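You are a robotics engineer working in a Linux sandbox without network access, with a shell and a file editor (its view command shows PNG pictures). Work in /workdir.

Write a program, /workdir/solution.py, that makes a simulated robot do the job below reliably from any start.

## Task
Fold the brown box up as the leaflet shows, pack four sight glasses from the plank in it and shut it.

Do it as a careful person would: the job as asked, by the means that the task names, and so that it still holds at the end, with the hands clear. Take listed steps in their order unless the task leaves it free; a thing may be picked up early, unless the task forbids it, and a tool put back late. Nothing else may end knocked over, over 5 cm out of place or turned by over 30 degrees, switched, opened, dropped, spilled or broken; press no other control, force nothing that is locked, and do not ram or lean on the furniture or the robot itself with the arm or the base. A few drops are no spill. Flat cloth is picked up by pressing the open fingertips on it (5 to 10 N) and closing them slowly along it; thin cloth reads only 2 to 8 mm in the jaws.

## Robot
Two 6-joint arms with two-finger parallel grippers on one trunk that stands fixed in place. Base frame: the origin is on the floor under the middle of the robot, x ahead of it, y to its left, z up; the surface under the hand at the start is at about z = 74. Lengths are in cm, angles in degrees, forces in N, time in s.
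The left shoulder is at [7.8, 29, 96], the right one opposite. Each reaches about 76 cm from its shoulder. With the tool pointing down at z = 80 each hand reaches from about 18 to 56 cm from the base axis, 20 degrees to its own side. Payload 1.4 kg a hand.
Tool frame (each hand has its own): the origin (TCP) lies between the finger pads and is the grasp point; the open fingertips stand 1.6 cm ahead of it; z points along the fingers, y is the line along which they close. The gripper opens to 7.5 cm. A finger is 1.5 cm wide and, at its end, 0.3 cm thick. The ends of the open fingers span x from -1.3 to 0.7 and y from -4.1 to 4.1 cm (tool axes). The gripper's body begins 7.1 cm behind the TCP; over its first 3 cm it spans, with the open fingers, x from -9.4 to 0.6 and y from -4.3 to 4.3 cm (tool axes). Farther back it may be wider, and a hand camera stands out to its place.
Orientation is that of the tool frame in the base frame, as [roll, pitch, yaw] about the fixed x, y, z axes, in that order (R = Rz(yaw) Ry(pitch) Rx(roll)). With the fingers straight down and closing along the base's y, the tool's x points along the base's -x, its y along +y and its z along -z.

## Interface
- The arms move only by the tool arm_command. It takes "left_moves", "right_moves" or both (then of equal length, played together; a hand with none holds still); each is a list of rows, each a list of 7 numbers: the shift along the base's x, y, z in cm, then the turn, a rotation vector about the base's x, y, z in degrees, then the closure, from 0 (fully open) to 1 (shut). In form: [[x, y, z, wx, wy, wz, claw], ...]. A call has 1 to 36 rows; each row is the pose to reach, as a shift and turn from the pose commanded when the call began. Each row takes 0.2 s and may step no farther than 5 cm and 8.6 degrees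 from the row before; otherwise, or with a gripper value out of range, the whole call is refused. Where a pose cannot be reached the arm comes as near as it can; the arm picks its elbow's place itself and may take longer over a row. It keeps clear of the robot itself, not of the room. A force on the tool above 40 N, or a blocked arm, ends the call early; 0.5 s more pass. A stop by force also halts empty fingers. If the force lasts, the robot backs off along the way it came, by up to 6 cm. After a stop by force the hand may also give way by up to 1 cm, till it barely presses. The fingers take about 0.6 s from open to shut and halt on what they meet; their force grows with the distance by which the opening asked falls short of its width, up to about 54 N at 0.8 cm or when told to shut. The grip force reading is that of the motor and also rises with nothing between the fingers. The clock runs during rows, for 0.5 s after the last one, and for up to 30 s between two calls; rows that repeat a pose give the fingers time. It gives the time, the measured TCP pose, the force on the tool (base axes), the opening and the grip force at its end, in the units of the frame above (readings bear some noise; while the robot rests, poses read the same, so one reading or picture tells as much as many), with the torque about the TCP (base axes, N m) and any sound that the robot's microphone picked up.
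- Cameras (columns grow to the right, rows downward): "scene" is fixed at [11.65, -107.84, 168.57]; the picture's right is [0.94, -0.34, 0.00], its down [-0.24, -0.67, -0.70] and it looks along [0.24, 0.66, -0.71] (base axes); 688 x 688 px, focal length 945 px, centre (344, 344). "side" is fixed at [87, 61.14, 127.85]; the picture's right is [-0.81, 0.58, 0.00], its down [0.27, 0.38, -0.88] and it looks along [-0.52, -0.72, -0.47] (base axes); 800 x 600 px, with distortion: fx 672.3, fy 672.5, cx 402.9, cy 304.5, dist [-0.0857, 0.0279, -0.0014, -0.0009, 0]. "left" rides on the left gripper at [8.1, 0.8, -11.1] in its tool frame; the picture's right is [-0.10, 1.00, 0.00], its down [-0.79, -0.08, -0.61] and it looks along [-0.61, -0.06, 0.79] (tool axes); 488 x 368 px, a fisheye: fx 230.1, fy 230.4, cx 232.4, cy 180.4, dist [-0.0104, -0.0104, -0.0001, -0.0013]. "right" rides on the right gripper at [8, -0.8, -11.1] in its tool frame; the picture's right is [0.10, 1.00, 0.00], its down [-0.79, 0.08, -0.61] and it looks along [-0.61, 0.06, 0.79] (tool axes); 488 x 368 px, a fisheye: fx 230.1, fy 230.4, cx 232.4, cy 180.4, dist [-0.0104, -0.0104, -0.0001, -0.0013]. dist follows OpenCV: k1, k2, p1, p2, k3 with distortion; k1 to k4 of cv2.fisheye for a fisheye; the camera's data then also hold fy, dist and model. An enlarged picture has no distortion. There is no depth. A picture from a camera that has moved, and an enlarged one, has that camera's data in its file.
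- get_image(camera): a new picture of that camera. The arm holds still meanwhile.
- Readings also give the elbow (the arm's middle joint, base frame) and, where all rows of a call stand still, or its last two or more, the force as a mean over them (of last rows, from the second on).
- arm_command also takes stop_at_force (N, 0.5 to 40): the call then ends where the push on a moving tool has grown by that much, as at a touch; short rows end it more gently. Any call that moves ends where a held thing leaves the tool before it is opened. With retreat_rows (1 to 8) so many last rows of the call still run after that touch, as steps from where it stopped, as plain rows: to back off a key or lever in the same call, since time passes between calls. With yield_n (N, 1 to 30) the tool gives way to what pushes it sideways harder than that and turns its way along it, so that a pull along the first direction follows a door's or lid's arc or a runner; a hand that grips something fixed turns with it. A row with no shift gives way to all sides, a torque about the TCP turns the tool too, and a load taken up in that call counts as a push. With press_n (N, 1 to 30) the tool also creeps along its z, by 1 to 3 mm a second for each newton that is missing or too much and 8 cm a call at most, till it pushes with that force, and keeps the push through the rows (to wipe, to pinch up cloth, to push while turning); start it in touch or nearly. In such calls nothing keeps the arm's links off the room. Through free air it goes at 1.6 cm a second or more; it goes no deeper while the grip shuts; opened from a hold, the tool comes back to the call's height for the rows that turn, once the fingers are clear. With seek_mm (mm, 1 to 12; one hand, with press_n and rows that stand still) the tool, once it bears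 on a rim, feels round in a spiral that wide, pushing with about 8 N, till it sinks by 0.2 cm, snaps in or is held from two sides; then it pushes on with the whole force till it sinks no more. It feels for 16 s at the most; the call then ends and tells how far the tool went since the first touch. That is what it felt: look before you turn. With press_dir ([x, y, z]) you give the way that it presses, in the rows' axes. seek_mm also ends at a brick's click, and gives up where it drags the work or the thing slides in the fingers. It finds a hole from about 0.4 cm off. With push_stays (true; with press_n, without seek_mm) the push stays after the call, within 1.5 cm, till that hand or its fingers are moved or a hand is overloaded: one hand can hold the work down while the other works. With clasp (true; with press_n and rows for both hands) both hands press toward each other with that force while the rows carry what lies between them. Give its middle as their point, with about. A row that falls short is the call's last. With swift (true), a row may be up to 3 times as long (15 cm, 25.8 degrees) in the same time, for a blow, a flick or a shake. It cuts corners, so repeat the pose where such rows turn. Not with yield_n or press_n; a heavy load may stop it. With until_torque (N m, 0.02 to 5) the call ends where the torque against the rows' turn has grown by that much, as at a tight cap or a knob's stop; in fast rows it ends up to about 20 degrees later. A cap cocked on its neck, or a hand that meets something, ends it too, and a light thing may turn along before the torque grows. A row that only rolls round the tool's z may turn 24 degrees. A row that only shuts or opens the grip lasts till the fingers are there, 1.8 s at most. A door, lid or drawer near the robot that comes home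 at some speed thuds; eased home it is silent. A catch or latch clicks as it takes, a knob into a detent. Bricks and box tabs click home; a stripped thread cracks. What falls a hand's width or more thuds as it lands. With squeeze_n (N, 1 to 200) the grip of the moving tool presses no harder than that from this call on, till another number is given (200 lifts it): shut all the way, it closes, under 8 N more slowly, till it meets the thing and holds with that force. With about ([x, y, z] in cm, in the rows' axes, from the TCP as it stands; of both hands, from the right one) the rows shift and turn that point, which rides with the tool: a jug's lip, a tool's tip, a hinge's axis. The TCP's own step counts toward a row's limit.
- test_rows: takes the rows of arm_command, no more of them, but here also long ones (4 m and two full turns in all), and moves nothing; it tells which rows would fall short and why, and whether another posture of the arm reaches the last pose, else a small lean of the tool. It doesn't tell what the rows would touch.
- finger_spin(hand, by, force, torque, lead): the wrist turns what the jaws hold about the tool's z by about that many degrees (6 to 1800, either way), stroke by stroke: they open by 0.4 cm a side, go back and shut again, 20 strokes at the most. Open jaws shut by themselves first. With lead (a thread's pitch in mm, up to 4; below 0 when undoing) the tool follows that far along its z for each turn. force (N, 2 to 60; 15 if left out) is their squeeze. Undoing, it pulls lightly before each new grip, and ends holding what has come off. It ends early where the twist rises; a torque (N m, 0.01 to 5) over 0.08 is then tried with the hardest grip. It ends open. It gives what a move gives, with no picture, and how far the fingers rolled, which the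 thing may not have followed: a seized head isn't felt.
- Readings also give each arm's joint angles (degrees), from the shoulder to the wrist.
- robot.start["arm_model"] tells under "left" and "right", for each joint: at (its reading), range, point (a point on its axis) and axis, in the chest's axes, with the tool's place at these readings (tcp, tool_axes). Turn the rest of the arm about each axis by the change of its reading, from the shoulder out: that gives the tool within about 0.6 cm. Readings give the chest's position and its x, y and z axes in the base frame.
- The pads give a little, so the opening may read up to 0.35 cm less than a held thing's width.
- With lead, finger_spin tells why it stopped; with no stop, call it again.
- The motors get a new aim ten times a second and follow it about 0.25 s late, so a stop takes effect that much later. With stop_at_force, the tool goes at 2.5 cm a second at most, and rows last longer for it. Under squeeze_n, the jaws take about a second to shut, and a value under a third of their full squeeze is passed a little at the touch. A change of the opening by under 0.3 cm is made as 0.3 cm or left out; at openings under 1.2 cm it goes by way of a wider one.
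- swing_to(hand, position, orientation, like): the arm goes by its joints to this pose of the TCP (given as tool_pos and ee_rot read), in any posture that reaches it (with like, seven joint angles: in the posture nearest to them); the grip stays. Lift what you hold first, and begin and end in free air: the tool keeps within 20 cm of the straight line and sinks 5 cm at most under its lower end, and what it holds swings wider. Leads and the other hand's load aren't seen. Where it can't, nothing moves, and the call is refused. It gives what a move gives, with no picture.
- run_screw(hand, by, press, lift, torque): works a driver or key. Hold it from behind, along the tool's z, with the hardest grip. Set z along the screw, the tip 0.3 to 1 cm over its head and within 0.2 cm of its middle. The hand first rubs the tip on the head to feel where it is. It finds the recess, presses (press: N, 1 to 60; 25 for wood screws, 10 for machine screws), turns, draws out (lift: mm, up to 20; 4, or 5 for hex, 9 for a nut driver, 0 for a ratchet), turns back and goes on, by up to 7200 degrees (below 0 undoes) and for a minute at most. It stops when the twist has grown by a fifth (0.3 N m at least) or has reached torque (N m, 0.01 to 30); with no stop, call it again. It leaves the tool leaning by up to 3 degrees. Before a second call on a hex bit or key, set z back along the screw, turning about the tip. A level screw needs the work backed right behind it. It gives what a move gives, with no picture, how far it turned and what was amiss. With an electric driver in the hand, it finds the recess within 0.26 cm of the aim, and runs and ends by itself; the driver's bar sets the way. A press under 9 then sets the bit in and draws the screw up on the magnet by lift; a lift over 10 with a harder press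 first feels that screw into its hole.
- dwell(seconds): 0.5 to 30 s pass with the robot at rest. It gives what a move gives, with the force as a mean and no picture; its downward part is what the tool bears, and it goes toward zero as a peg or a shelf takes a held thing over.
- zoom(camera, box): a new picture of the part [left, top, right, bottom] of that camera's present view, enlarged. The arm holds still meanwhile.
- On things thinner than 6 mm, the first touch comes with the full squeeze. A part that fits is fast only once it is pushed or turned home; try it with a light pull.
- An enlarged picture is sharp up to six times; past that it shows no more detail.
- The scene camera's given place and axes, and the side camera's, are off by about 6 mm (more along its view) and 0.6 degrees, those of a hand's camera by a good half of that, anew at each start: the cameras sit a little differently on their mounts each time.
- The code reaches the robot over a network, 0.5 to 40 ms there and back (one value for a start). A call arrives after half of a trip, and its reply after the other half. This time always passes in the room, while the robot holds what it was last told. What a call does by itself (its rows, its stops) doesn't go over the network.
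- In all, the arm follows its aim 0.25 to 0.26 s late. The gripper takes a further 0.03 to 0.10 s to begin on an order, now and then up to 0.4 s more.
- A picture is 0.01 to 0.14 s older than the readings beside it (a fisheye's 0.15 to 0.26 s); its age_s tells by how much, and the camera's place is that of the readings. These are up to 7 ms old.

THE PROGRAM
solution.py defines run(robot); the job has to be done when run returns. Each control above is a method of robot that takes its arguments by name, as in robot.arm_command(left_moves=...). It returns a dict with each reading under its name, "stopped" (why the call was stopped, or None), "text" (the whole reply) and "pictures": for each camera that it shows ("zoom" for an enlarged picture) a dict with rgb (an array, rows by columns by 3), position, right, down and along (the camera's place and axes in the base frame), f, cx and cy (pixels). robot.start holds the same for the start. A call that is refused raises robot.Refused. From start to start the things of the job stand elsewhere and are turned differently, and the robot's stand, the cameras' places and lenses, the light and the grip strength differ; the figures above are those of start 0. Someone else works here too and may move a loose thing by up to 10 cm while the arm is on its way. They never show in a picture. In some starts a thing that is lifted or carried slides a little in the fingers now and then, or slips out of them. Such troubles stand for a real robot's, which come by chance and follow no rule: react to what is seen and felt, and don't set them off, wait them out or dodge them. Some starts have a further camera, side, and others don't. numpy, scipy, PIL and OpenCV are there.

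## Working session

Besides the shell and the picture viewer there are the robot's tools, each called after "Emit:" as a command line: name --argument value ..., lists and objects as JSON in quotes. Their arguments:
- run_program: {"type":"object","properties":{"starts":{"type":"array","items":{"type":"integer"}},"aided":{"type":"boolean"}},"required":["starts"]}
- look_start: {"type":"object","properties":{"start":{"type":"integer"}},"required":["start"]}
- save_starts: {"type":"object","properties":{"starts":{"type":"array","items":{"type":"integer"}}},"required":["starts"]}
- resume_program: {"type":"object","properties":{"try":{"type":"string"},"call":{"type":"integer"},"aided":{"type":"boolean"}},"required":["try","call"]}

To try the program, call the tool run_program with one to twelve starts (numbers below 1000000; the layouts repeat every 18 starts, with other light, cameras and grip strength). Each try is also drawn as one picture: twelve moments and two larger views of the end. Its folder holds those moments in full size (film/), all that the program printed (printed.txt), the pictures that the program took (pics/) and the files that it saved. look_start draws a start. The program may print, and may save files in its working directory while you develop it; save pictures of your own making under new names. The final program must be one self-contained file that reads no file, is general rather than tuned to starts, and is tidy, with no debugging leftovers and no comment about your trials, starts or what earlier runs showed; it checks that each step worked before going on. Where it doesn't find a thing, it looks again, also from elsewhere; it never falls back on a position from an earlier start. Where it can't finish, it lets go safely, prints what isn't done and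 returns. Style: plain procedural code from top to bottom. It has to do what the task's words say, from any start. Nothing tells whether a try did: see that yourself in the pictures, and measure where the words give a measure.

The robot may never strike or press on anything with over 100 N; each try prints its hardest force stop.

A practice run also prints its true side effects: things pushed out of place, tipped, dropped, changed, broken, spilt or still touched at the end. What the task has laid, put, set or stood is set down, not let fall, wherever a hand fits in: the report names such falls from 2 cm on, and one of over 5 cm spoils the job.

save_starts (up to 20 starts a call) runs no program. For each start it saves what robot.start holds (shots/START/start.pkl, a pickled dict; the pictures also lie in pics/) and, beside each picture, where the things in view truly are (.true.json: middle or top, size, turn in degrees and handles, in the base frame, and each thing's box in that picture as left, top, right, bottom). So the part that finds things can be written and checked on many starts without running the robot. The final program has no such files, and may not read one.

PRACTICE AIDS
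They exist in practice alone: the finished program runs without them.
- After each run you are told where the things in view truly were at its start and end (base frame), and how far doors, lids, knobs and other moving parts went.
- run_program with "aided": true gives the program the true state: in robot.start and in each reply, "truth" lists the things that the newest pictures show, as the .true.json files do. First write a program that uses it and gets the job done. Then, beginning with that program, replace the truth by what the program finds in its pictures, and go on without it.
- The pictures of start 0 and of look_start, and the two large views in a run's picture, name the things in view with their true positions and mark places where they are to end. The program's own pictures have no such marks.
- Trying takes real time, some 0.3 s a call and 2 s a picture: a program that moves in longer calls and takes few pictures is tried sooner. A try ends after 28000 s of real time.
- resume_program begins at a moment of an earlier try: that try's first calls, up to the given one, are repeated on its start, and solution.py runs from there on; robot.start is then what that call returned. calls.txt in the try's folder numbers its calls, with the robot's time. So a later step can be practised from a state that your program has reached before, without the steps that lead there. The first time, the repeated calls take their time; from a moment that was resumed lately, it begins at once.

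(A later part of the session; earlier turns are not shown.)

```bash
cd /workdir; cat p4.py
```

```text
# ------------------------------------------------------------------------------------ taking hold and moving the box

def spot(u, v, z, T=None, F=None, **more):
    """A waypoint whose place, tool axes and force are given in the box frame."""
    B = box_frame(S.box)[0]
    return dict(p=point(u, v, z), **{key: B @ x for key, x in (('R', T), ('F', F)) if x is not None}, **more)


def finger_toward(R, way, w):
    """The fingertip that lies toward a direction, as a point of the tool."""
    return np.sign(R[:, 1] @ way) * w / 2 * EY


def outward(hand, p):
    """The azimuth from an arm's base to a point of the room."""
    return np.degrees(np.arctan2(*(p - BASE[hand])[1::-1]))


def approach(hand, waypoint_for, **unknown):
    """Hover at a waypoint that is tied to the box, look, and follow if the box is no longer where it was."""
    for _ in range(4):
        waypoint = waypoint_for()
        hover(hand, waypoint)
        see(**unknown)
        if norm(waypoint_for()['p'] - waypoint['p']) < 2:
            return
    raise Trouble('the box does not stay where it is')


def pinch(hand, u, v, turns, z, thickness):
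    """Take hold of a wall from above, in the first of these turns of the tool that suits the arm."""
    T = choose(hand, lambda T: [spot(u, v, height, T, w=4.5) for height in (z, 8)], turns)
    for _ in range(3):
        approach(hand, lambda: spot(u, v, 8, T, w=4.5))
        move(hand, spot(u, v, 7, T), spot(u, v, z), STILL, step=2)
        trim(hand)
        move(hand, dict(w=0, n=7), squeeze_n=200)
        if grip(hand) < 30:
            move(hand, dict(w=opening(hand) + 1.2, n=3), dict(w=0, n=5))
        show('pinch', hand)  # dev
        if holds(hand, thickness):
            return
        let_go(hand)
    raise Trouble('the fingers do not get hold of the wall')


def holds(hand, thickness):
    return thickness / 3 < opening(hand) < thickness + .5


def pinch_side(hand, s, v, angle=85):
    u = s * (8.25 + 1.5 * cosd(S.box[SIDES[s]]))
    camera, leans = (270, (25, 10, 35, 0, 45)) if hand == 'right' else (90, (37, 30, 44, 20))
    pinch(hand, u, v, [tool(camera, (camera + 180, lean), (90 + 90 * s, 90 - angle)) for lean in leans], 1.4, CARD)


def pinch_front(hand):
    pinch(hand, 0, 8.35, [tool(180, (0, lean)) for lean in (25, 15, 35, 5, 45)], 1.6, 3 * CARD)


def carried(hand, states):
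    """Waypoints that take the box, which the hand holds, through these states; the last becomes the box's."""
    (B, origin), aim = box_frame(S.box), S.aim[hand]
    waypoints = []
    for state in states:
        start = S.box
        for t in (1 / 3, 2 / 3, 1):
            S.box = {**start, **{key: start[key] + t * (state[key] - start[key]) for key in state}}
            waypoints.append(spot(*(aim['p'] - origin) @ B, B.T @ aim['R']))
    return waypoints


def tipped_back(box, angle):
    """The state of a box that stood like this and is tipped about the back wall's crease."""
    B, origin = box_frame(box)
    crease = np.array([0, -8.68, CARD / 2])
    return frame_numbers(B @ rot(EX, angle), origin + B @ (crease - rot(EX, angle) @ crease))


def free_place(x, y, psi=None):
    """The place nearest to a wished one that the box can slide to without meeting anything; psi None: no turn."""
    B, origin = box_frame(S.box)
    rim = (in_room(S.box, RIM[::5], RIM_PANEL[::5]) - origin) @ B
    now = np.array([S.box['x'], S.box['y'], S.box['psi']])
    turns = [now[2]] if psi is None else psi + np.arange(-20, 31, 5)
    places = np.array([now, *product(x + np.arange(-7, 9), y + np.arange(-15, 6), turns)])
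    path = np.linspace(now, places, 5)
    room = clearance(rim[rim[:, 2] < 4] @ np.swapaxes(rot(UP, path[..., 2]), -1, -2) + path[:, :, None]).min(-1)
    lack = (np.linspace(np.minimum(room[0], 2.5) - .5, 2, 5) - room).clip(0).max(0)
    off = norm((places - [x, y, now[2] if psi is None else psi]) * [1, .7, .2])
    too_near = x - 1 - places[:, 0]
    too_far = places[:, 0] + 8.25 * cosd(places[:, 2]) - 14 * sind(places[:, 2]) - S.edge - 37
    cost = off + 3 * too_near.clip(0) + 3 * too_far.clip(0) + 15 * lack
    return dict(zip(('x', 'y', 'psi'), places[np.argmin(cost)]))


def is_near(place, shift=2.5):
    return norm([place[key] - S.box[key] for key in 'xy']) < shift and abs(place['psi'] - S.box['psi']) < 7


def drag_blank(x, y, near):
    """Slide the flat blank with the open fingertips pressed on its base."""
    for _ in range(3):
        if is_near(free_place(x, y), near):
            return
        a = outward('right', point(0, -2, 0)) - S.box['psi']
        T = choose('right', lambda T: [spot(0, -2, z, T) for z in (0, 7)],
                   [tool(270), *(tool(a + 180, (a, lean)) for lean in (15, 30, 45))])
        approach('right', lambda: spot(0, -2, 7, T, w=OPEN))
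        place = free_place(x, y)
        shift = np.array([place['x'] - S.box['x'], place['y'] - S.box['y'], 0])
        land('right', point(0, -2, CARD), box_frame(S.box)[0] @ T)
        press('right', 9)
        aim = S.aim['right']
        move('right', dict(F=aim['F'] - 5 * shift / (norm(shift) + .1)), dict(p=aim['p'] + shift), step=.7)
        lift('right')
        S.box.update(place)
        see()


def shift_box(x, y, psi):
    """Slide the box by its near wall, unless it is close enough to the place."""
    if is_near(free_place(x, y, psi)):
        return
    stand_by('left')
    pinch_side('right', -1, -2)
    move('right', *carried('right', [free_place(x, y, psi)]), step=1.5, turn=4)
    trim('right')
    let_go('right')
    see()


# ------------------------------------------------------------------------------------------------- the side walls
# The open hand stands across a crease. The inner finger pins the card down while the hand closes and rolls about
# that fingertip, so that the outer finger swings the flap up by its edge.

LEVEL = -2.2  # the roll at which one fingertip stands on the card and the other on the table


def rolled(s, roll, span, **more):
    """A waypoint that rolls the right hand about its inner fingertip, its camera staying on the side it is on."""
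    R = facing(90 * np.sign(S.aim['right']['R'][:, 0] @ vector(0, 1, 0)), (90 - 90 * s, roll))
    return dict(R=R, at=finger_toward(R, vector(-s, 0, 0), span), **more)


def stand_over(s, v, mirrored=False):
    """Hover across a side crease, with the camera toward the end of the box that suits the arm; tells which."""
    def waypoint(end, roll=5, z=7.5):
        return spot(s * 8, v * -end if mirrored else v, z, tool(90 * end, (90 - 90 * s, roll)), w=OPEN)

    end = choose('right', lambda end: [waypoint(end), waypoint(end, -5, 0), waypoint(end, 36, 2)], (-1, 1), 6)
    approach('right', lambda: waypoint(end))
    return end


def prise_wall(s, end):
    """Give a flat wall its first bend, by the edge of an ear."""
    hand, out, newtons, roll = 'right', vector(s, 0, 0), 24, LEVEL - 3
    way = rolled(s, roll, -OPEN)
    land(hand, point(s * 13, end * 11.3, 0), way['R'], way['at'])
    press(hand, 7, 2)
    move(hand, dict(F=S.aim[hand]['F'] + 4 * out), dict(p=S.aim[hand]['p'] - 1.4 * out), step=.3)
    press(hand, newtons)
    while roll < LEVEL + 6 and load_centre(hand) @ out > 1.5:
        roll += .6
        move(hand, rolled(s, roll, -OPEN, F=keep_pressing(hand, newtons)))
    steer_by(hand, ZERO)
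    while S.aim[hand]['w'] > 5.6 and grip(hand) < 11:
        move(hand, dict(w=S.aim[hand]['w'] - .35, F=keep_pressing(hand, newtons)), squeeze_n=200)
    steer_by(hand, rolled(s, 0, opening(hand) + .6)['at'])
    S.aim[hand]['w'] = 0.
    text = f'prise level {roll:.1f} w {opening(hand)} g {grip(hand)}'  # dev
    for more, push in ((11, 4), (22, 4), (33, 0)):
        way = rolled(s, roll + more, opening(hand) + .4, F=keep_pressing(hand, newtons) + push * out)
        through = move(hand, way, turn=6, squeeze_n=14)
        text += f' {opening(hand)}/{force(hand)[2]:.0f}'  # dev
        if not through or opening(hand) < 4:
            break
    print(text)  # dev


def bend_wall(s, end, deepest):
    """Bend a wall that stands off the table farther, well past upright if it stands high enough to be pushed over."""
    hand, angle, newtons, roll = 'right', S.box[SIDES[s]], 21, 36
    gap = min(4.5, 6.5 - 4.23 * cosd(angle))
    way = rolled(s, 0, OPEN + .6)
    land(hand, point(s * (7.95 - gap), 2 * end, CARD), way['R'], way['at'])
    press(hand, newtons)
    while S.aim[hand]['w'] > gap + .6 and grip(hand) < 7:
        w = S.aim[hand]['w'] - .35
        move(hand, rolled(s, 0, w + .6, w=w, F=keep_pressing(hand, newtons)))
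    S.aim[hand]['w'] = 0.
    text = f'bend {angle:.0f} gap {gap:.1f} w {opening(hand)}'  # dev
    for step, push in ((10, 5), (23, 0), (roll, 0)):
        way = rolled(s, step, opening(hand) + .2, F=keep_pressing(hand, newtons) + vector(s * push, 0, 0))
        if not move(hand, way, turn=5, squeeze_n=12):
            return
        text += f' {opening(hand)}/{force(hand)[2]:.0f}'  # dev
    if angle > 20:
        S.aim[hand]['w'], least = opening(hand), (gap - .4) * sind(deepest) / sind(deepest - roll - 2)
        for w in np.linspace(opening(hand), least, max(2, int((opening(hand) - least) / .45) + 1))[1:]:
            if not move(hand, rolled(s, roll, w + .6, F=keep_pressing(hand, newtons), w=w, n=2), squeeze_n=35):
                return
            text += f' {opening(hand)}/{force(hand)[2]:.0f}'  # dev
        wait(8)
    print(text, end=' '), peek('held')  # dev


def raise_wall(s):
    """Work a side wall up stroke by stroke, looking across at it after each."""
    name, deepest, stuck = SIDES[s], 150, False
    for _ in range(12):
        angle = S.box[name]
        if angle > 76 - (deepest - 150) / 3:
            return
        flat = angle < (14 if stuck else 6)
        if flat and s < 0:
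            drag_blank(max(27, S.edge + 2.5) + 13 * cosd(S.box['psi']) + 11.3 * abs(sind(S.box['psi'])), -18, 2)
        else:
            drag_blank(max(39 + 2 * s, S.edge + 10), -18, 3.5)
        end = stand_over(s, -11 if flat else -3, True)
        if flat:
            prise_wall(s, end)
        else:
            bend_wall(s, end, deepest)
            deepest += 5 * (angle > 50)
        S.aim['right']['w'] = opening('right')
        move('right', rolled(s, 18, OPEN + .6, F=6 * UP, n=4, w=OPEN),
             rolled(s, 14, OPEN + .6, F=ZERO, p=S.aim['right']['p'] + 6.5 * UP), squeeze_n=200)
        hover('right', choose('right', lambda way: [way], [
            spot(s * u, 3 * end, 7.5, tool(90 * end, (90 - 90 * s, roll)), w=OPEN)
            for u, roll in ((0, 30), (0, 20), (3, 30), (3, 15), (6, 10))]))
        see({name: 15, name + ' back ear': 4}, {name: (8, 30, 55, 80)})
        stuck = not flat and S.box[name] < angle + 3
    raise Trouble(f'the {name} side wall does not stand')


def raise_side_walls():
    stand_by('left')
    raise_wall(-1)
    if S.box['far'] < 6:
        shift_box(max(42, S.edge + 10), -18, -6)
    raise_wall(1)
```

```bash
cd /workdir; cat p5.py
```

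```text
# ------------------------------------------------------------------------------------------- the ears and the front

EARS = {'far back ear': (1, -1), 'near back ear': (-1, -1), 'near front ear': (-1, 1), 'far front ear': (1, 1)}
EAR_IN = 66  # the least angle of an ear that has gone in


def sweep_ear(hand, name):
    """Swing an ear in with the pad of an open finger, which lifts it a little where it has to pass onto the base."""
    (s, end), w = EARS[name], 3.6
    angles = np.linspace(0, 155 + 5 * end, 11)

    def waypoint(T, angle, up=0, off=0):
        normal = np.array([s * cosd(angle), end * sind(angle), 0])
        behind = off + 1.2 * abs(sind(angle)) + .7 * max(0, -cosd(angle))
        u, v, _ = 4.1 * np.array([-s * sind(angle), end * cosd(angle), 0]) + behind * normal
        z, push = np.interp(angle, (45, 105, 150), (1.2, 2, 1.3)), np.interp(angle, (0, 15, 155), (0, 1.5, 4))
        return spot(s * 8.55 + u, end * 8.33 + v, z + up, T, push * normal, w=w, at=finger_toward(T, s * EX, w))

    T = choose(hand, lambda T: [waypoint(T, angle, up) for angle in angles[::5] for up in (0, 5.7)],
               [tool(90 * end - yaw, (-90 * end, lean), (90 + 90 * s, side))
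                for side, yaw, lean in product((8, -4, -15), (0, 10, -10, 20), (33, 40, 26))])
    print(['T', name, fs(T[:, 2], 2), fs(T[:, 1], 2)])  # dev
    hover(hand, waypoint(T, 0, 5.7, 1.5))
    move(hand, waypoint(T, 0, 0, 1.8), *(waypoint(T, angle) for angle in angles), dict(n=4), step=1)
    show('ear', hand), peek('bent')  # dev
    move(hand, waypoint(T, 110), waypoint(T, 95, 5.7), step=2)
    S.box[name] = 85.


def turn_ears_in():
    """One hand holds a side wall while the other swings in the ears that are still out."""
    out = [name for name in EARS if S.box[name] < EAR_IN]
    if not out or S.box['front'] > 40:
        return
    for hand, s, v, names in (('right', -1, 6, ('far back ear', 'near back ear')),
                              ('left', -1, -5, ('near front ear',)), ('left', 1, -5, ('far front ear',))):
        if set(names) & set(out):
            shift_box(max(39.5, S.edge + 9), -17, -3)
            stand_by(hand)
            pinch_side(OTHER[hand], s, v, 83)
            for name in names:
                if name in out:
                    sweep_ear(hand, name)
            stand_by(hand)
            let_go(OTHER[hand])
    take_stock(*EARS)
    if min(S.box[name] for name in EARS) < EAR_IN:
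        raise Trouble('an ear has not gone in')


def roll_front():
    """Tip the box back, get a finger under the inner wall, and roll it up, over and down between the side walls."""
    hand, u = 'left', -4

    def waypoint(side, v, z, lean=45, w=0., Fv=0, Fz=0):
        return spot(u, v, z, tool(180, (0, side), (270, lean)), (0, Fv, Fz), w=w, at=-w / 2 * EY)

    def arc(angle, push):
        c, s = cosd(angle), sind(angle)
        return dict(waypoint(side, 8.65 + 7 * c, 7 * s, 45, 0, push * s, -push * c), n=3)

    shift_box(max(39.5, S.edge + 9), -17, -3)
    pinch_side('right', 1, -4, 83)
    side = choose(hand, lambda side: [waypoint(side, 20.5, 3.9), waypoint(side, 8.3, 1.4, 0)], (34, 28, 22), 2)
    flat = dict(S.box)
    up = carried('right', [tipped_back(flat, 18)])
    down = [dict(carried('right', [tipped_back(flat, angle)])[-1], n=3) for angle in (12, 6, 0)]
    hover(hand, waypoint(side, 21.5, 10))
    move('right', *up, turn=3)
    move(hand, waypoint(side, 20.5, 3.9))
    trim(hand)
    move(hand, waypoint(side, 15, 3.5), step=1)
    move_hands({hand: [arc(angle, 2) for angle in (34, 44, 54)], 'right': down})
    for angle in (66, 78, 90):
        move(hand, arc(angle, 3), step=.8)
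        if (here(hand) - S.aim[hand]['p']) @ vector(0, 1, 0) > 1:
            move(hand, waypoint(side, 18, 8))
            raise Trouble('the front wall does not come up')
    move('right', spot(8.25, -4, 1.4, R=rot(vector(0, 1, 0), -8) @ S.aim['right']['R']))
    peek('90'), show('', hand)  # dev
    move(hand, waypoint(side, 6.9, 7.6, 38, 4.4, 3, 2), waypoint(side, 5.5, 6.5, 30, 5.2, 2, 3), step=.6, turn=4)
    for way in ((5, 4.9, 22, 5.1, 1, 5), (5, 3.4, 12, 4.3, 1, 5), (5.5, 2.1, 3, 3.4, 1, 5), (6.3, 1.4, 0, 2.4, 1, 4)):
        move(hand, waypoint(side, *way), step=.6, turn=4)
    move(hand, spot(u, 8.3, 1.4, F=ZERO, w=0., at=ZERO, n=5), dict(n=3), squeeze_n=200)
    peek('shut'), show('', hand)  # dev
    if not holds(hand, 3 * CARD):
        raise Trouble('the inner wall has not rolled over the ears')
    let_go('right')
    S.box.update({name: 90. for name in EARS if 'front' in name}, front=90., top=75., inner=105., far=88., near=88.)


def tabs_home():
    return S.heard.count('click') >= 2


def click_tabs():
    """Press the front wall's ridge down while the left hand squeezes the inner wall's tabs into their slots."""
    stand_by('right')
    move('left', *carried('left', [free_place(max(39.5, S.edge + 10), -14, -5)]), step=1.5, turn=4)
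    trim('left')
    for u, v, newtons in ((6.5, 7.9, 19), (6, 8.2, 25), (5, 7.7, 28)):
        see()
        T = choose('right', lambda T: [spot(u, v, z, T, w=0) for z in (4.3, 7)],
                   [tool(270, (90, lean), (180, side)) for side, lean in product((10, 18), (2, 10, 18, 26))])
        hover('right', spot(u, v, 7, T, w=0.))
        move('right', spot(u, v, 5.4))
        touch_down('right', TABLE + 4.8)
        press('right', newtons)
        for squeeze in (15, 40, 40):
            if not tabs_home():
                move('left', dict(w=1.6, n=3))
                move('left', dict(w=0., n=6), squeeze_n=squeeze)
                peek(f'sq {squeeze}'), show('', 'right')  # dev
        lift('right')
        stand_by('right')
        if tabs_home():
            return let_go('left')
    raise Trouble('the tabs of the inner wall have not clicked home')


def make_front():
    if not tabs_home():
        if S.retries and S.box['front'] < 40:
            S.box.update({name: min(S.box[name], EAR_IN - 1) for name in EARS if 'front' in name})
        turn_ears_in()
        roll_front()
        click_tabs()
    S.box.update({name: 90. for name in EARS if 'front' in name}, front=90., top=86., inner=94., far=89., near=89.)


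# ------------------------------------------------------------------------------------- the lid's wings and its tuck

FLAPS = {  # where the fingertips take a flap in the flat drawing, how far it is rolled, the tool's camera and heading
    'far wing': (10, -25.35, 120, ((180, 90), (165, 75))),
    'near wing': (-10, -25.35, 120, ((0, 90), (345, 75), (155, 65), (140, 50))),
    'tuck': (0, -30.85, 112, ((145, 55), (135, 45)))}
CREASED, UPRIGHT = 36, 83  # the least angles that the tuck and the wings are to keep
PROPPED = dict(x=1, y=1, z=.7, psi=3, pitch=3, roll=3, back=3, lid=2)


def propped(stance):
    """The box frame for a stance: the place x, y, z of the front wall's foot, then psi and pitch."""
    B = rot(UP, stance[..., 3]) @ rot(EX, -stance[..., 4])
    return B, stance[..., :3] + TABLE * UP - 8.8 * B[..., 1]


def at_flap(name, T, angle, back=0, **more):
    """A waypoint that takes a flap by its faces, or stands back from that."""
    R, t = panel_frames(dict(S.box, **{name: angle}))[name]
    return dict(p=t + R @ ([*FLAPS[name][:2], CARD / 2] - back * T[:, 2]), R=R @ T, **more)


def best_stance(name):
    """The stance of the tray in the left hand, and the right tool's turn, that leave most room to roll a flap."""
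    (B0, origin0), most = box_frame(S.box), FLAPS[name][2]
    card = (in_room(S.box, RIM[::12], RIM_PANEL[::12]) - origin0) @ B0

    def merit(stances, T):
        B, origin = propped(stances)
        rooms = []
        for hand, waypoints in (('left', [S.aim['left']]), ('right', [at_flap(name, T, *x) for x in (
                (0, 5.5), (0, 0), (most / 2, 0), (.75 * most, 0), (most, 0), (60, 5.5))])):
            p, R = tip_poses(waypoints)
            q = motors_for(hand, origin[:, None] + (p - origin0) @ B0 @ np.swapaxes(B, 1, 2), B[:, None] @ B0.T @ R)
            rooms.append(reach_room(hand, q).min(1))
            if hand == 'left':
                body = balls(hand, q[:, 0], 1)[:, 16:, 2] - BALL_RADIUS[16:]
                rooms.append(3 * (body.min(1) - TABLE - 2.5))
        points = origin[:, None] + card @ np.swapaxes(B, 1, 2)
        beside = np.where(points[..., 2] < TABLE + 4, clearance(points), S.edge + 38 - points[..., 0])
        rooms += [4 * (beside.min(1) - .5), 1.5 * shelf_gap(points).min(1)]
        return np.min(rooms, 0)

    chance, found = np.random.default_rng(0), []
    for (camera, heading), z in product(FLAPS[name][3], (.3, 5.5)):
        T = tool(camera, (heading, 90))
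        low, high = np.array([(34, -20, z, -65, 22), (54, 2 + z, z, 10, 55)])
        stances = chance.uniform(low, high, (500, 5))
        for scatter in (.08, .04, .02):
            best = stances[np.argsort(-merit(stances, T))[:8]]
            stances = np.clip(best + scatter * (high - low) * chance.normal(size=(20, 8, 5)), low, high).reshape(-1, 5)
        room = merit(best[:1], T)[0]
        found.append((min(room, 4.5) - z / 2.5 + room / 50, best[0], T, room))
    print(name, max(found, key=lambda f: f[0])[3].round(1), max(found, key=lambda f: f[0])[1].round(0), max(found, key=lambda f: f[0])[2][:, 0].round(1))  # dev
    return max(found, key=lambda f: f[0])[1:3]


def take_stance(stance):
    """Move the tray in the left hand to a stance, with the lid well off the table on the way."""
    now = np.array([*point(0, 8.8, 0) - TABLE * UP, S.box['psi'], S.box['pitch']])
    up, over = now.copy(), stance.copy()
    up[2] = over[2] = max(now[2], stance[2], .6)
    up[4], over[4] = max(now[4], 22), max(stance[4], 22)
    move('left', *carried('left', [frame_numbers(*propped(x)) for x in (up, over, stance)]), step=2.5, turn=6)
    trim('left')


def crease_flap(name):
    """Take a flap of the raised lid by its faces and roll it about its crease."""
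    hand, most = 'right', FLAPS[name][2]
    park(hand)
    stance, T = best_stance(name)
    take_stance(stance)
    watch(hand, at_flap(name, T, 0)['p'], range(180, 300, 20), (35, 50, 20), (22, 28))
    if not holds('left', 3 * CARD):
        raise Trouble('the box has slipped out of the fingers')
    see(PROPPED, cameras=(*HANDS, 'scene'))
    hover(hand, at_flap(name, T, 0, 5.5, w=7.))
    move(hand, at_flap(name, T, 0), step=1.5)
    trim(hand)
    move(hand, dict(w=0., n=7), squeeze_n=25)
    show(name, hand)  # dev
    move(hand, *(at_flap(name, T, angle) for angle in np.linspace(0, most, 9)[1:]), turn=6)
    rolled_over = holds(hand, CARD)
    peek('rolled')  # dev
    move(hand, *(at_flap(name, T, angle) for angle in (97, 79, 61)))
    move(hand, dict(w=2.5, n=3), at_flap(name, T, 61, 5.5))
    S.box[name] = 56. * rolled_over


def crease_lid(names):
    """The left hand props the tray on its front edge, lid up, where the right hand can roll the lid's flaps."""
    place = free_place(max(38, S.edge + 11), -12, -8)
    pinch_front('left')
    try:
        for name in names * 2:
            if S.box[name] < CREASED:
                crease_flap(name)
    finally:
        park('right')
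        if holds('left', 3 * CARD):
            foot = [place['x'], place['y'], 0] + 8.8 * rot(UP, place['psi'])[:, 1]
            take_stance(np.array([*foot, place['psi'], 0]))
        S.box.update(z=0., pitch=0., roll=0., back=0., lid=0.)
        let_go('left')
    stand_by('left')


def flatten_wing(s):
    """Press a creased wing over flat on the lid, so that it springs back no farther than upright."""
    hand, name, newtons = 'right', SIDES[s] + ' wing', 22
    stand_over(s, -22)
    way = rolled(s, 10, OPEN)
    land(hand, point(s * 3.3, -22, CARD), way['R'], way['at'], 5)
    press(hand, newtons)
    for push, part in ((3, ((6.4, 19), (5.3, 30))), (0, ((4.1, 36), (3.2, 36))), (0, ((2.6, 31), (2.1, 19), (2, 5)))):
        F = keep_pressing(hand, newtons) + vector(s * push, 0, 0)
        if not move(hand, *(rolled(s, roll, w, w=w, F=F, n=2) for w, roll in part), squeeze_n=30):
            break
    wait(1.5)
    peek('held')  # dev
    move(hand, rolled(s, 30, 3, w=3., F=8 * UP, n=2), rolled(s, 30, OPEN, w=OPEN, n=4),
         dict(p=S.aim[hand]['p'] + 7 * UP, F=ZERO), squeeze_n=200)
    S.box[name] = 95.


def fold_lid_flaps():
    flat = [name for name in FLAPS if S.box[name] < CREASED]
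    if flat:
        crease_lid(flat)
    for s in (-1, 1):
        if CREASED <= S.box[SIDES[s] + ' wing'] < UPRIGHT:
            flatten_wing(s)
    take_stock(*FLAPS)
    if min(S.box['far wing'], S.box['near wing']) < UPRIGHT or S.box['tuck'] < CREASED:
        raise Trouble('a flap of the lid has sprung back')
    S.box.update({'far wing': 95., 'near wing': 95., 'tuck': 55.})


def bend_back_wall():
    """Tip the tray back over its back wall, which stays raised a little afterwards."""
    if S.box['back'] < 15:
        pinch_front('right')
        flat = dict(S.box)
        move('right', *carried('right', [tipped_back(flat, angle) for angle in (27, 54, 80)]), turn=6)
        peek('pitched')  # dev
        move('right', *carried('right', [tipped_back(flat, angle) for angle in (54, 27, 0)]), turn=7)
        let_go('right')
        S.box['back'] = 24.
        take_stock('back')
    if S.box['back'] < 15:
        raise Trouble('the back wall has sprung back')
```

```bash
cd /workdir; cat p6.py p7.py; cat all.sh mk.py l.sh dd.sh; cat dbg.py
```

```text
# -------------------------------------------------------------------------------------------------------- packing

PLACES = np.array([(3.3, -3.4), (-3.3, -3.4), (3.3, 3.1), (-3.3, 3.1),  # the best first
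                   *product(np.arange(-4, 4.1, .5), np.arange(-4, 3.6, .5))])
GRASP_HEIGHT = .55  # of the fingertips over what a glass stands on
CARRY_HEIGHT = 5.3  # of a glass's foot over the table
CIRCLE = rot(UP, np.arange(0, 360, 10))[:, :, 0]
FINGER_EDGES = np.vstack([np.linspace((x, y, 0), (far, y, -7), 18)
                          for y in (-3.3, 3.3) for x, far in ((.6, .6), (0, -3.5), (-.8, -7.8))])


def in_box_frame(points):
    B, origin = box_frame(S.box)
    return (np.reshape(points, (-1, 3)) - origin) @ B


def survey_glasses():
    """Where the glasses stand that are well inside the box, and where the others do."""
    watch('left', point(0, 6, 2), (110, 125, 140, 95), (65, 55), (36, 42))
    views = see(dict(back=5))
    park('left')
    views += look('scene')
    packed = [g for g in find_glasses(views, CARD) if (np.abs(in_box_frame(g)[0, :2] + [0, .5]) < 5.1).all()]
    others = [g for g in find_glasses(views, PLANK_HEIGHT) if all(norm(g - p) > 3.5 for p in packed)]
    print('glasses', in_box_frame(packed)[:, :2].round(1).tolist(), np.round(others, 1).tolist())  # dev
    return packed, others


def at_glass(foot, R, height=0, **more):
    """A waypoint at which the hand holds a glass that stands at this foot, or above that."""
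    return dict(p=foot + (GRASP_HEIGHT + height) * UP, R=R, **more)


def way_of_carrying(foot, goal, others):
    """The hand, and its turns at a glass and at its place in the box, that leave most room with the glass level."""
    rim = in_room(S.box, RIM, RIM_PANEL)
    rings = [g + GLASS_HEIGHT / 2 * UP + GLASS_RADIUS * CIRCLE for g in others]
    things = cKDTree(np.vstack([rim[rim[:, 2] > TABLE + 1], *rings]))
    offsets = np.arange(-90, 91, 10)

    def best_turn(hand, lean, p):
        R = rot(UP, outward(hand, p) + offsets) @ tool(180, (0, lean))
        q = np.array([motors_for(hand, p + (GRASP_HEIGHT + height) * UP, R) for height in (0, 7)])
        body = (things.query(balls(hand, q[0], 6))[0] - BALL_RADIUS)[:, 16:].min(1)
        fingers = things.query(p + GRASP_HEIGHT * UP + FINGER_EDGES @ np.swapaxes(R, 1, 2))[0].min(1)
        room = np.min([reach_room(hand, q).min(0), 2 * body, 4 * fingers - 1], 0).clip(max=3) - np.abs(offsets) / 200
        return room.max(), R[np.argmax(room)]

    ways = []
    for hand, lean in product(HANDS, range(12, 56, 5)):
        rooms, turns = zip(*(best_turn(hand, lean, p) for p in (foot, goal)))
        ways.append((min(rooms) - lean / 100 + (hand == 'left'), hand, *turns))
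    return max(ways, key=lambda way: way[0])[1:]


def glass_near(hand, foot):
    """The foot of the glass that the hand's camera sees nearest to a place, if there is one close by."""
    view, = look(hand)
    around = CIRCLE * (GLASS_RADIUS + .6)
    for floor in (PLANK_HEIGHT, CARD, 0):
        found = [g - GLASS_HEIGHT / 2 * UP for g in find_glasses([view], floor) if norm(g - foot) < 4]
        for g in found:
            packed = np.abs(in_box_frame(g)[0, :2]).max() < 8
            on_table = sample(view['table'], to_pixels(view, view['camera'], g + around)).mean() > .35
            if floor == (CARD if packed else 0 if on_table else PLANK_HEIGHT):
                return g
    return None


def holds_glass(hand):
    return 4.4 < opening(hand) < 5.8 and grip(hand) > 8


def close_in(hand, foot, R):
    """Hover over a glass and look from close by where its foot is; None if there is no glass."""
    for _ in range(3):
        hover(hand, at_glass(foot, R, 7, w=OPEN))
        expected, foot = foot, glass_near(hand, foot)
        if foot is None or norm(foot - expected) < 1.5:
            break
    return foot


def pick_glass(hand, foot, R):
    """Take a glass and lift it; tells whether the hand has it."""
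    glass_truth(foot)  # dev
    move(hand, at_glass(foot, R, 2.5), STILL, step=2)
    trim(hand, 2)
    move(hand, at_glass(foot, R), STILL, step=1)
    trim(hand, 1)
    move(hand, dict(w=0., n=7), squeeze_n=25)
    show('glass', hand)  # dev
    if holds_glass(hand):
        move(hand, at_glass(foot, R, TABLE + CARRY_HEIGHT - foot[2]), STILL, step=2)
        trim(hand, 1)
    return holds_glass(hand)


def set_glass(hand, place, R):
    """Carry the glass over its place in the box, look again, and set it down unless it has got lost."""
    for _ in range(3):
        goal = point(*place, CARD)
        move(hand, at_glass(goal, R, CARRY_HEIGHT - CARD), STILL, step=2.5, turn=6)
        trim(hand, 2)
        if not holds_glass(hand):
            return
        see()
        if norm(point(*place, CARD) - goal) < .8:
            move(hand, at_glass(goal, R, 1), step=1.2)
            move(hand, at_glass(goal, R), STILL, step=.4)
            show('set', hand)  # dev
            return
    raise Trouble('the box does not stay where it is')


def pack_glasses():
    in_vain = []
    for _ in range(10):
        packed, others = survey_glasses()
        if len(packed) >= 4:
            return
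        others = [g for g in others if all(norm(g - miss) > 2 for miss in in_vain)]
        if not others:
            raise Trouble('there is no further glass to be seen')
        gaps = cdist(PLACES, [(99, 99), *in_box_frame(packed)[:, :2]]).min(1)
        place = PLACES[np.argmax(np.minimum(gaps, 2 * GLASS_RADIUS + .6))]
        glass, *others = sorted(others, key=lambda g: norm(g - BASE['left']) * (np.abs(in_box_frame(g)).max() > 9))
        foot = glass - GLASS_HEIGHT / 2 * UP
        hand, R, R_in_box = way_of_carrying(foot, point(*place, CARD), others + packed)
        foot = close_in(hand, foot, R)
        if foot is None:
            in_vain.append(glass)
        elif pick_glass(hand, foot, R):
            set_glass(hand, place, R_in_box)
        let_go(hand, max(6.2, opening(hand)))
        if hand == 'right':
            stand_by(hand)
    raise Trouble('the four glasses are not all in the box')


# ------------------------------------------------------------------------------------------------ shutting the lid

def on_lid(angle, distance, T):
    """A waypoint on the outer face of the lid, at this angle to the upright back wall."""
    return spot(0, -8.68 + distance * sind(angle) - .25 * cosd(angle),
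                4.5 + distance * cosd(angle) + .25 * sind(angle), T)


def swing_lid(angle, distance):
    """Push the lid on to an angle with the right fingertips, this far from its crease."""
    move('right', on_lid(angle, distance, tool(165, (75, max(25, 45 - angle / 4)))), step=.7)
    trim('right', 1)
    peek(f'L{angle}'), show('', 'right')  # dev
    if norm(force('right')) > 16:
        raise Trouble('the lid jams')


def raise_lid():
    """The left hand keeps the box from sliding while the right one gets under the lid and stands the back wall up."""
    stop = tool(180, (270, 50))
    stand_by('right')
    approach('left', lambda: spot(0, 12, 8, stop, w=0.), spread=dict(back=5))
    move('left', spot(0, 11, 3.6), STILL)
    trim('left')
    move('left', spot(0, 9, 3.6), step=1)
    trim('left')
    T = choose('right', lambda T: [spot(0, v, z, T, w=0.) for v, z in ((-35, 10), (-33, 2.2), (-27.5, 2.2))],
               [tool(a + 90, (a, lean)) for lean in (55, 48) for a in (60, 45, 75, 30, 90, 105)], 1.6)
    hover('right', spot(0, -35, 10, T, w=0.))
    move('right', spot(0, -33, 2.2), STILL)
    trim('right')
    move('right', spot(0, -27.5, 2.2), spot(0, -27, 6), spot(0, -23, 10), spot(0, -15, 9), step=1.5)
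    move('right', spot(0, -11, 7.5, tool(165, (75, 45))), spot(0, -9, 7.5), step=1)
    trim('right', 1)
    peek('up'), show('', 'right')  # dev
    for angle, distance in ((20, 4), (40, 5.5), (55, 7.5), (68, 9.5), (75, 10)):
        swing_lid(angle, distance)


def tuck_in():
    """The left fingers push the tuck's edge in over the front wall, and the lid is brought down behind them."""
    guide = choose('left', lambda T: [spot(0, v, 5.3, T, w=0.) for v in (11.5, 7)],
                   [tool(180, (0, side), (270, lean)) for lean in (20, 28, 36) for side in (0, 15, 30)])
    move('left', spot(0, 12, 4), spot(0, 11.8, 5.4, guide), STILL)
    trim('left')
    move('left', spot(0, 9.3, 5.4), spot(0, 8.3, 5.4, F=(0, 3, 1)), step=.5)
    move('left', spot(0, 6.9, 5.3), step=.4)
    trim('left', 1)
    peek('guided'), show('', 'left'), show('', 'right')  # dev
    swing_lid(79, 10.2)
    move_hands({'left': [spot(0, 7.4, 5.2, n=3)], 'right': [dict(on_lid(82, 10.3, tool(165, (75, 25))), n=3)]})
    trim('right', 1)
    move('left', spot(0, 11, 6, F=ZERO), spot(0, 13, 8), step=1)
    swing_lid(85, 10.8)
    swing_lid(88, 11.3)
    move('right', on_lid(90, 11.6, tool(165, (75, 25))), step=.4)
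    press('right', 12, 2)
    peek('pressed'), show('', 'right')  # dev
    wait(10)
    lift('right', 14)


def shut_lid():
    if S.box['lid'] < 87:
        raise_lid()
        tuck_in()
        S.box.update({name: 90. for name in PANELS if name != 'base'})
        take_stock('lid', 'tuck')
    if S.box['lid'] < 87 or S.box['tuck'] < 65:
        raise Trouble('the lid is not shut with its tuck inside')


# -------------------------------------------------------------------------------------------------- the whole job

STEPS = (  # what is to be done, how, and the panels that a failed try may leave at any angle
    ('find the flat box', calibrate, ()),
    ('raise the side walls', raise_side_walls, ('near', 'far')),
    ('turn the ears in', turn_ears_in, tuple(EARS)),
    ('roll the front wall over and click it home', make_front, ('front', 'top', 'inner', *EARS)),
    ("fold the lid's wings and tuck", fold_lid_flaps, tuple(FLAPS)),
    ('bend the back wall', bend_back_wall, ('back',)),
    ('pack four sight glasses', pack_glasses, ('back',)),
    ('shut the lid', shut_lid, ('back', 'lid', 'tuck')))


def withdraw():
    """Set down a glass that is being held, open both hands and lift them off the work."""
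    for hand in HANDS:
        take_over(hand, S.aim[hand]['w'])
        with suppress(Trouble, S.robot.Refused):
            if holds_glass(hand):
                move(hand, dict(p=np.r_[here(hand)[:2], TABLE + GRASP_HEIGHT]), step=.4, stop_at_force=10)
            let_go(hand, min(OPEN, opening(hand) + 2))


def succeeds(step, panels):
    """Try a step a few times, with a fresh look at the box after each try that fails."""
    for S.retries in range(4):
        try:
            if S.retries and panels:
                take_stock(*panels)
            step()
            return True
        except (Trouble, S.robot.Refused) as trouble:
            print('Trouble:', trouble)
            print([f'{f.name}:{f.lineno}' for f in traceback.extract_tb(trouble.__traceback__)][1:]), peek('trouble')  # dev
            withdraw()
    return False


def run(robot):
    begin(robot)
    for i, (_, step, panels) in enumerate(STEPS):
        if not succeeds(step, panels):
            print('Not done:', '; '.join(task for task, _, _ in STEPS[i:]))
            return
    print('The box is folded, packed and shut.')
#!/bin/bash
# all.sh [-r RUN@CALL] [first step number] [last]
cd /workdir; pre=(); while [[ $1 == -* ]]; do pre+=("$1" "$2"); shift 2; done
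./mk.py "${pre[@]}" $(seq ${1:-0} ${2:-7})
#!/usr/bin/env python3
"""mk.py [-r checkpoint] [-x extra.py] step step ...   |   mk.py final"""
import pickle,sys,glob,base64,zlib,os
os.chdir('/workdir'); a=sys.argv[1:]
src=''.join(open(f).read() for f in sorted(glob.glob('p[1-9].py')))
if a!=['final']:
    res={}; extra=''
    while a and a[0] in ('-r','-x'):
        if a[0]=='-r':
            run,call=a[1].split('@'); call=int(call); f=max(g for g in glob.glob(f'runs/{run}/cp*') if int(g.split('/cp')[1][:4])<=call); s,d=pickle.load(open(f,'rb'))
            if int(f.split('/cp')[1][:4])<call:
                o=pickle.load(open(f'runs/{run}/look{call:04d}.pkl','rb')); s['box']=o['box']; s.update(o.get('state',{'retake':1})); d.update(calls=call,T=o['T'])
            when=float(next(l for l in open(f'runs/{run}/calls.txt') if l.split()[0]==str(call)).split()[1]); print(f,when); res[when]=base64.b64encode(zlib.compress(pickle.dumps((s,d)))).decode()
        else: extra+=open(a[1]).read()
        a=a[2:]
    src+=open('dbg.py').read()+extra+f'DEV={a!r}\nRESUME={res!r}\n'
if a==['final']: src=''.join(l for l in src.splitlines(True) if not l.rstrip().endswith('# dev'))
compile(src,'solution.py','exec'); open('solution.py','w').write(src)
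#!/bin/bash
# l.sh RUN [grep pattern]
cd /workdir; for d in runs/$1*; do echo "## $d"; grep -v "== see approach" $d/log.txt | grep -E "${2:-.}" | cut -c1-${3:-170}; done
#!/bin/bash
export OMP_NUM_THREADS=1 OPENBLAS_NUM_THREADS=1; cd /workdir; s=$1; shift; n=$#; a="${@:1:$((n/2))}"; b="${@:$((n/2+1))}"
python3 dry.py "$s" $a > /tmp/d1 2>&1 & python3 dry.py "$s" $b > /tmp/d2 2>&1; wait; cat /tmp/d1 /tmp/d2 | cut -c1-330 | awk '/^ /{k=$1 $4; if(s[k]++<1) print; next} {delete s; print}'


# ================================================================================================ development hooks
import pickle, base64, zlib, time as _time, traceback, re as _re
np.set_printoptions(precision=2,suppress=True,linewidth=170)
NAMES={'left side':'far','right side':'near','left front ear':'far front ear','right front ear':'near front ear','left back ear':'far back ear','right back ear':'near back ear','front wall':'front','wall top':'top','inner wall':'inner','back wall':'back','lid':'lid','lid flap':'tuck','left lid wing':'far wing','right lid wing':'near wing'}
ABBR={'far':'F','near':'N','far front ear':'Ffe','near front ear':'Nfe','far back ear':'Fbe','near back ear':'Nbe','front':'fr','top':'top','inner':'in','back':'bk','lid':'lid','tuck':'tk','far wing':'Fw','near wing':'Nw'}
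D=SimpleNamespace(glasses=[],calls=0,T={},fresh={},looks=0,side=True,quiet=set(),last={})
def fs(v,n=1): return ' '.join(f'{x:.{n}f}' for x in v)
def where(): return ' '.join(f'{f.name}:{f.lineno}' for f in traceback.extract_stack() if 'solution' in f.filename and f.name not in ('where','move','move_hands','g','run','<lambda>'))
_print=print
def print(*a,**k):
    with open('log.txt','a') as f: _print(*a,**k,file=f)
class Spy:
    def __init__(s,robot): s.robot=robot; s.start=robot.start; s.Refused=robot.Refused
    def __getattr__(s,name):
        f=getattr(s.robot,name)
        def g(**k):
            D.calls+=1; r=f(**k)
            if name=='get_image':
                D.glasses=[t for t in r.get('truth') or [] if t['name']=='sight glass']
                for t in r.get('truth') or []: D.T[t['name'].replace('brown box ','')]={**t,'when':S.reading['time']}
            if name=='arm_command':
                if r['stopped']: print('   STOP',D.calls,r['stopped'][:60],where())
                if r.get('heard'): print('   heard',r['heard'],where())
                for key in r:
                    if 'out of reach' in key: print('   SHORT',key,str(r[key])[:150],where())
            open('trace.txt','a').write(f"{D.calls} {name} {where()} "+(' | '.join(f"{h[0]} {fs(r[h+'_tool_pos'])} F {fs(r[h+'_contact_force'],0)} w {r[h+'_opening']} g {r[h+'_finger_force']}" for h in HANDS) if 'left_tool_pos' in r else '')+'\n')
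            return r
        return g
def true_state(fresh=True):
    T={k:t for k,t in D.T.items() if not fresh or t['when']>=S.reading['time']-.01}; x={}
    if 'brown box' in T: t=T['brown box']; x.update(x=t['centre'][0],y=t['centre'][1],psi=t['yaw']%360-180,tilt=t['tilt'])
    for k,n in NAMES.items():
        if k in T: x[n]=T[k]['now']
    return x
def peek(tag,picture=True):
    if picture and D.T:
        try: S.robot.get_image(camera='side' if D.side else 'scene')
        except S.robot.Refused: D.side=False; S.robot.get_image(camera='scene')
    x=true_state(); o=[]
    if 'x' in x: o.append(f"box {x['x']} {x['y']} {x['psi']:.0f}"+(f" tilt {x['tilt']}" if x['tilt'] else f" (e {S.box['x']-x['x']:.2f} {S.box['y']-x['y']:.2f} {S.box['psi']-x['psi']:.1f})"))
    for n,a in ABBR.items():
        if n in x and (abs(x[n]-D.last.get(n,0))>2.5 or (not picture and abs(x[n]-S.box[n])>6)):
            o.append(f'{a} {x[n]:.0f}'+(f'({S.box[n]:.0f})' if not picture else '')); D.last[n]=x[n]
    if not D.T: o.append(f"est {fs([S.box[k] for k in ('x','y','psi')])}")
    print('==',tag,f"#{D.calls} t{S.reading['time']:.0f}",*o)
def show(tag,h):
    B,o=box_frame(S.box); a=S.aim[h]
    print(f'  {tag} {h[0]}',fs(B.T@(here(h)-o),2),'|e',fs(B.T@(here(h)-a['p'])),'|r',fs(B.T@rotvec(pose(h)[1]@a['R'].T),0),'|F',fs(B.T@force(h),0),'|',opening(h),grip(h))
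_look=look
def look(*names):
    views=_look(*names); D.looks+=1
    pickle.dump(dict(views=[(v['name'],v['picture']) for v in views],reading={k:v for k,v in S.reading.items() if k not in ('text','pictures','truth')},box=dict(S.box),state={k:v for k,v in vars(S).items() if k not in ('robot','reading','clear','box')},error=S.error,true=true_state(),stale=true_state(False),T=D.T,glasses=D.glasses,where=where()),open(f'look{D.calls:04d}.pkl','wb'))
    return views
_see=see
def see(*a,**k):
    views=_see(*a,**k); peek('see '+where().split()[-2],False); return views
def checkpoint(tag):
    pickle.dump(({k:v for k,v in vars(S).items() if k not in ('robot','reading')},vars(D)),open(f'cp{D.calls:04d}_{tag}.pkl','wb'))
def run(robot):
    begin(Spy(robot))
    if RESUME:
        s,d=pickle.loads(zlib.decompress(base64.b64decode(RESUME[min(RESUME,key=lambda t:abs(t-robot.start['time']))]))); vars(S).update(s); vars(D).update(d)
        S.retries=0
        if s.get('retake'): [take_over(h,opening(h)) for h in HANDS]; del S.retake
    for step in DEV:
        t=_time.process_time()
        try:
            if step.isdigit():
                _,f,panels=STEPS[int(step)]; step=f.__name__
                if not succeeds(f,panels): raise Trouble('gave up')
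            else: exec(step,globals())
        except Trouble as e:
            _print('TROUBLE',e); print('TROUBLE',e,[f'{f.name}:{f.lineno}' for f in traceback.extract_tb(e.__traceback__)][2:]); peek('end'); return
        print('--',step[:40],f"done #{D.calls} t{S.reading['time']:.0f} cpu {_time.process_time()-t:.0f}"); checkpoint(_re.sub(r'\W','',step)[:24])
def glass_truth(foot):
    g=[np.array(t['centre']) for t in D.glasses]
    if g: e=foot+UP-min(g,key=lambda x:norm(x-foot)); print('glass error',fs(e,2),end=' ')
```

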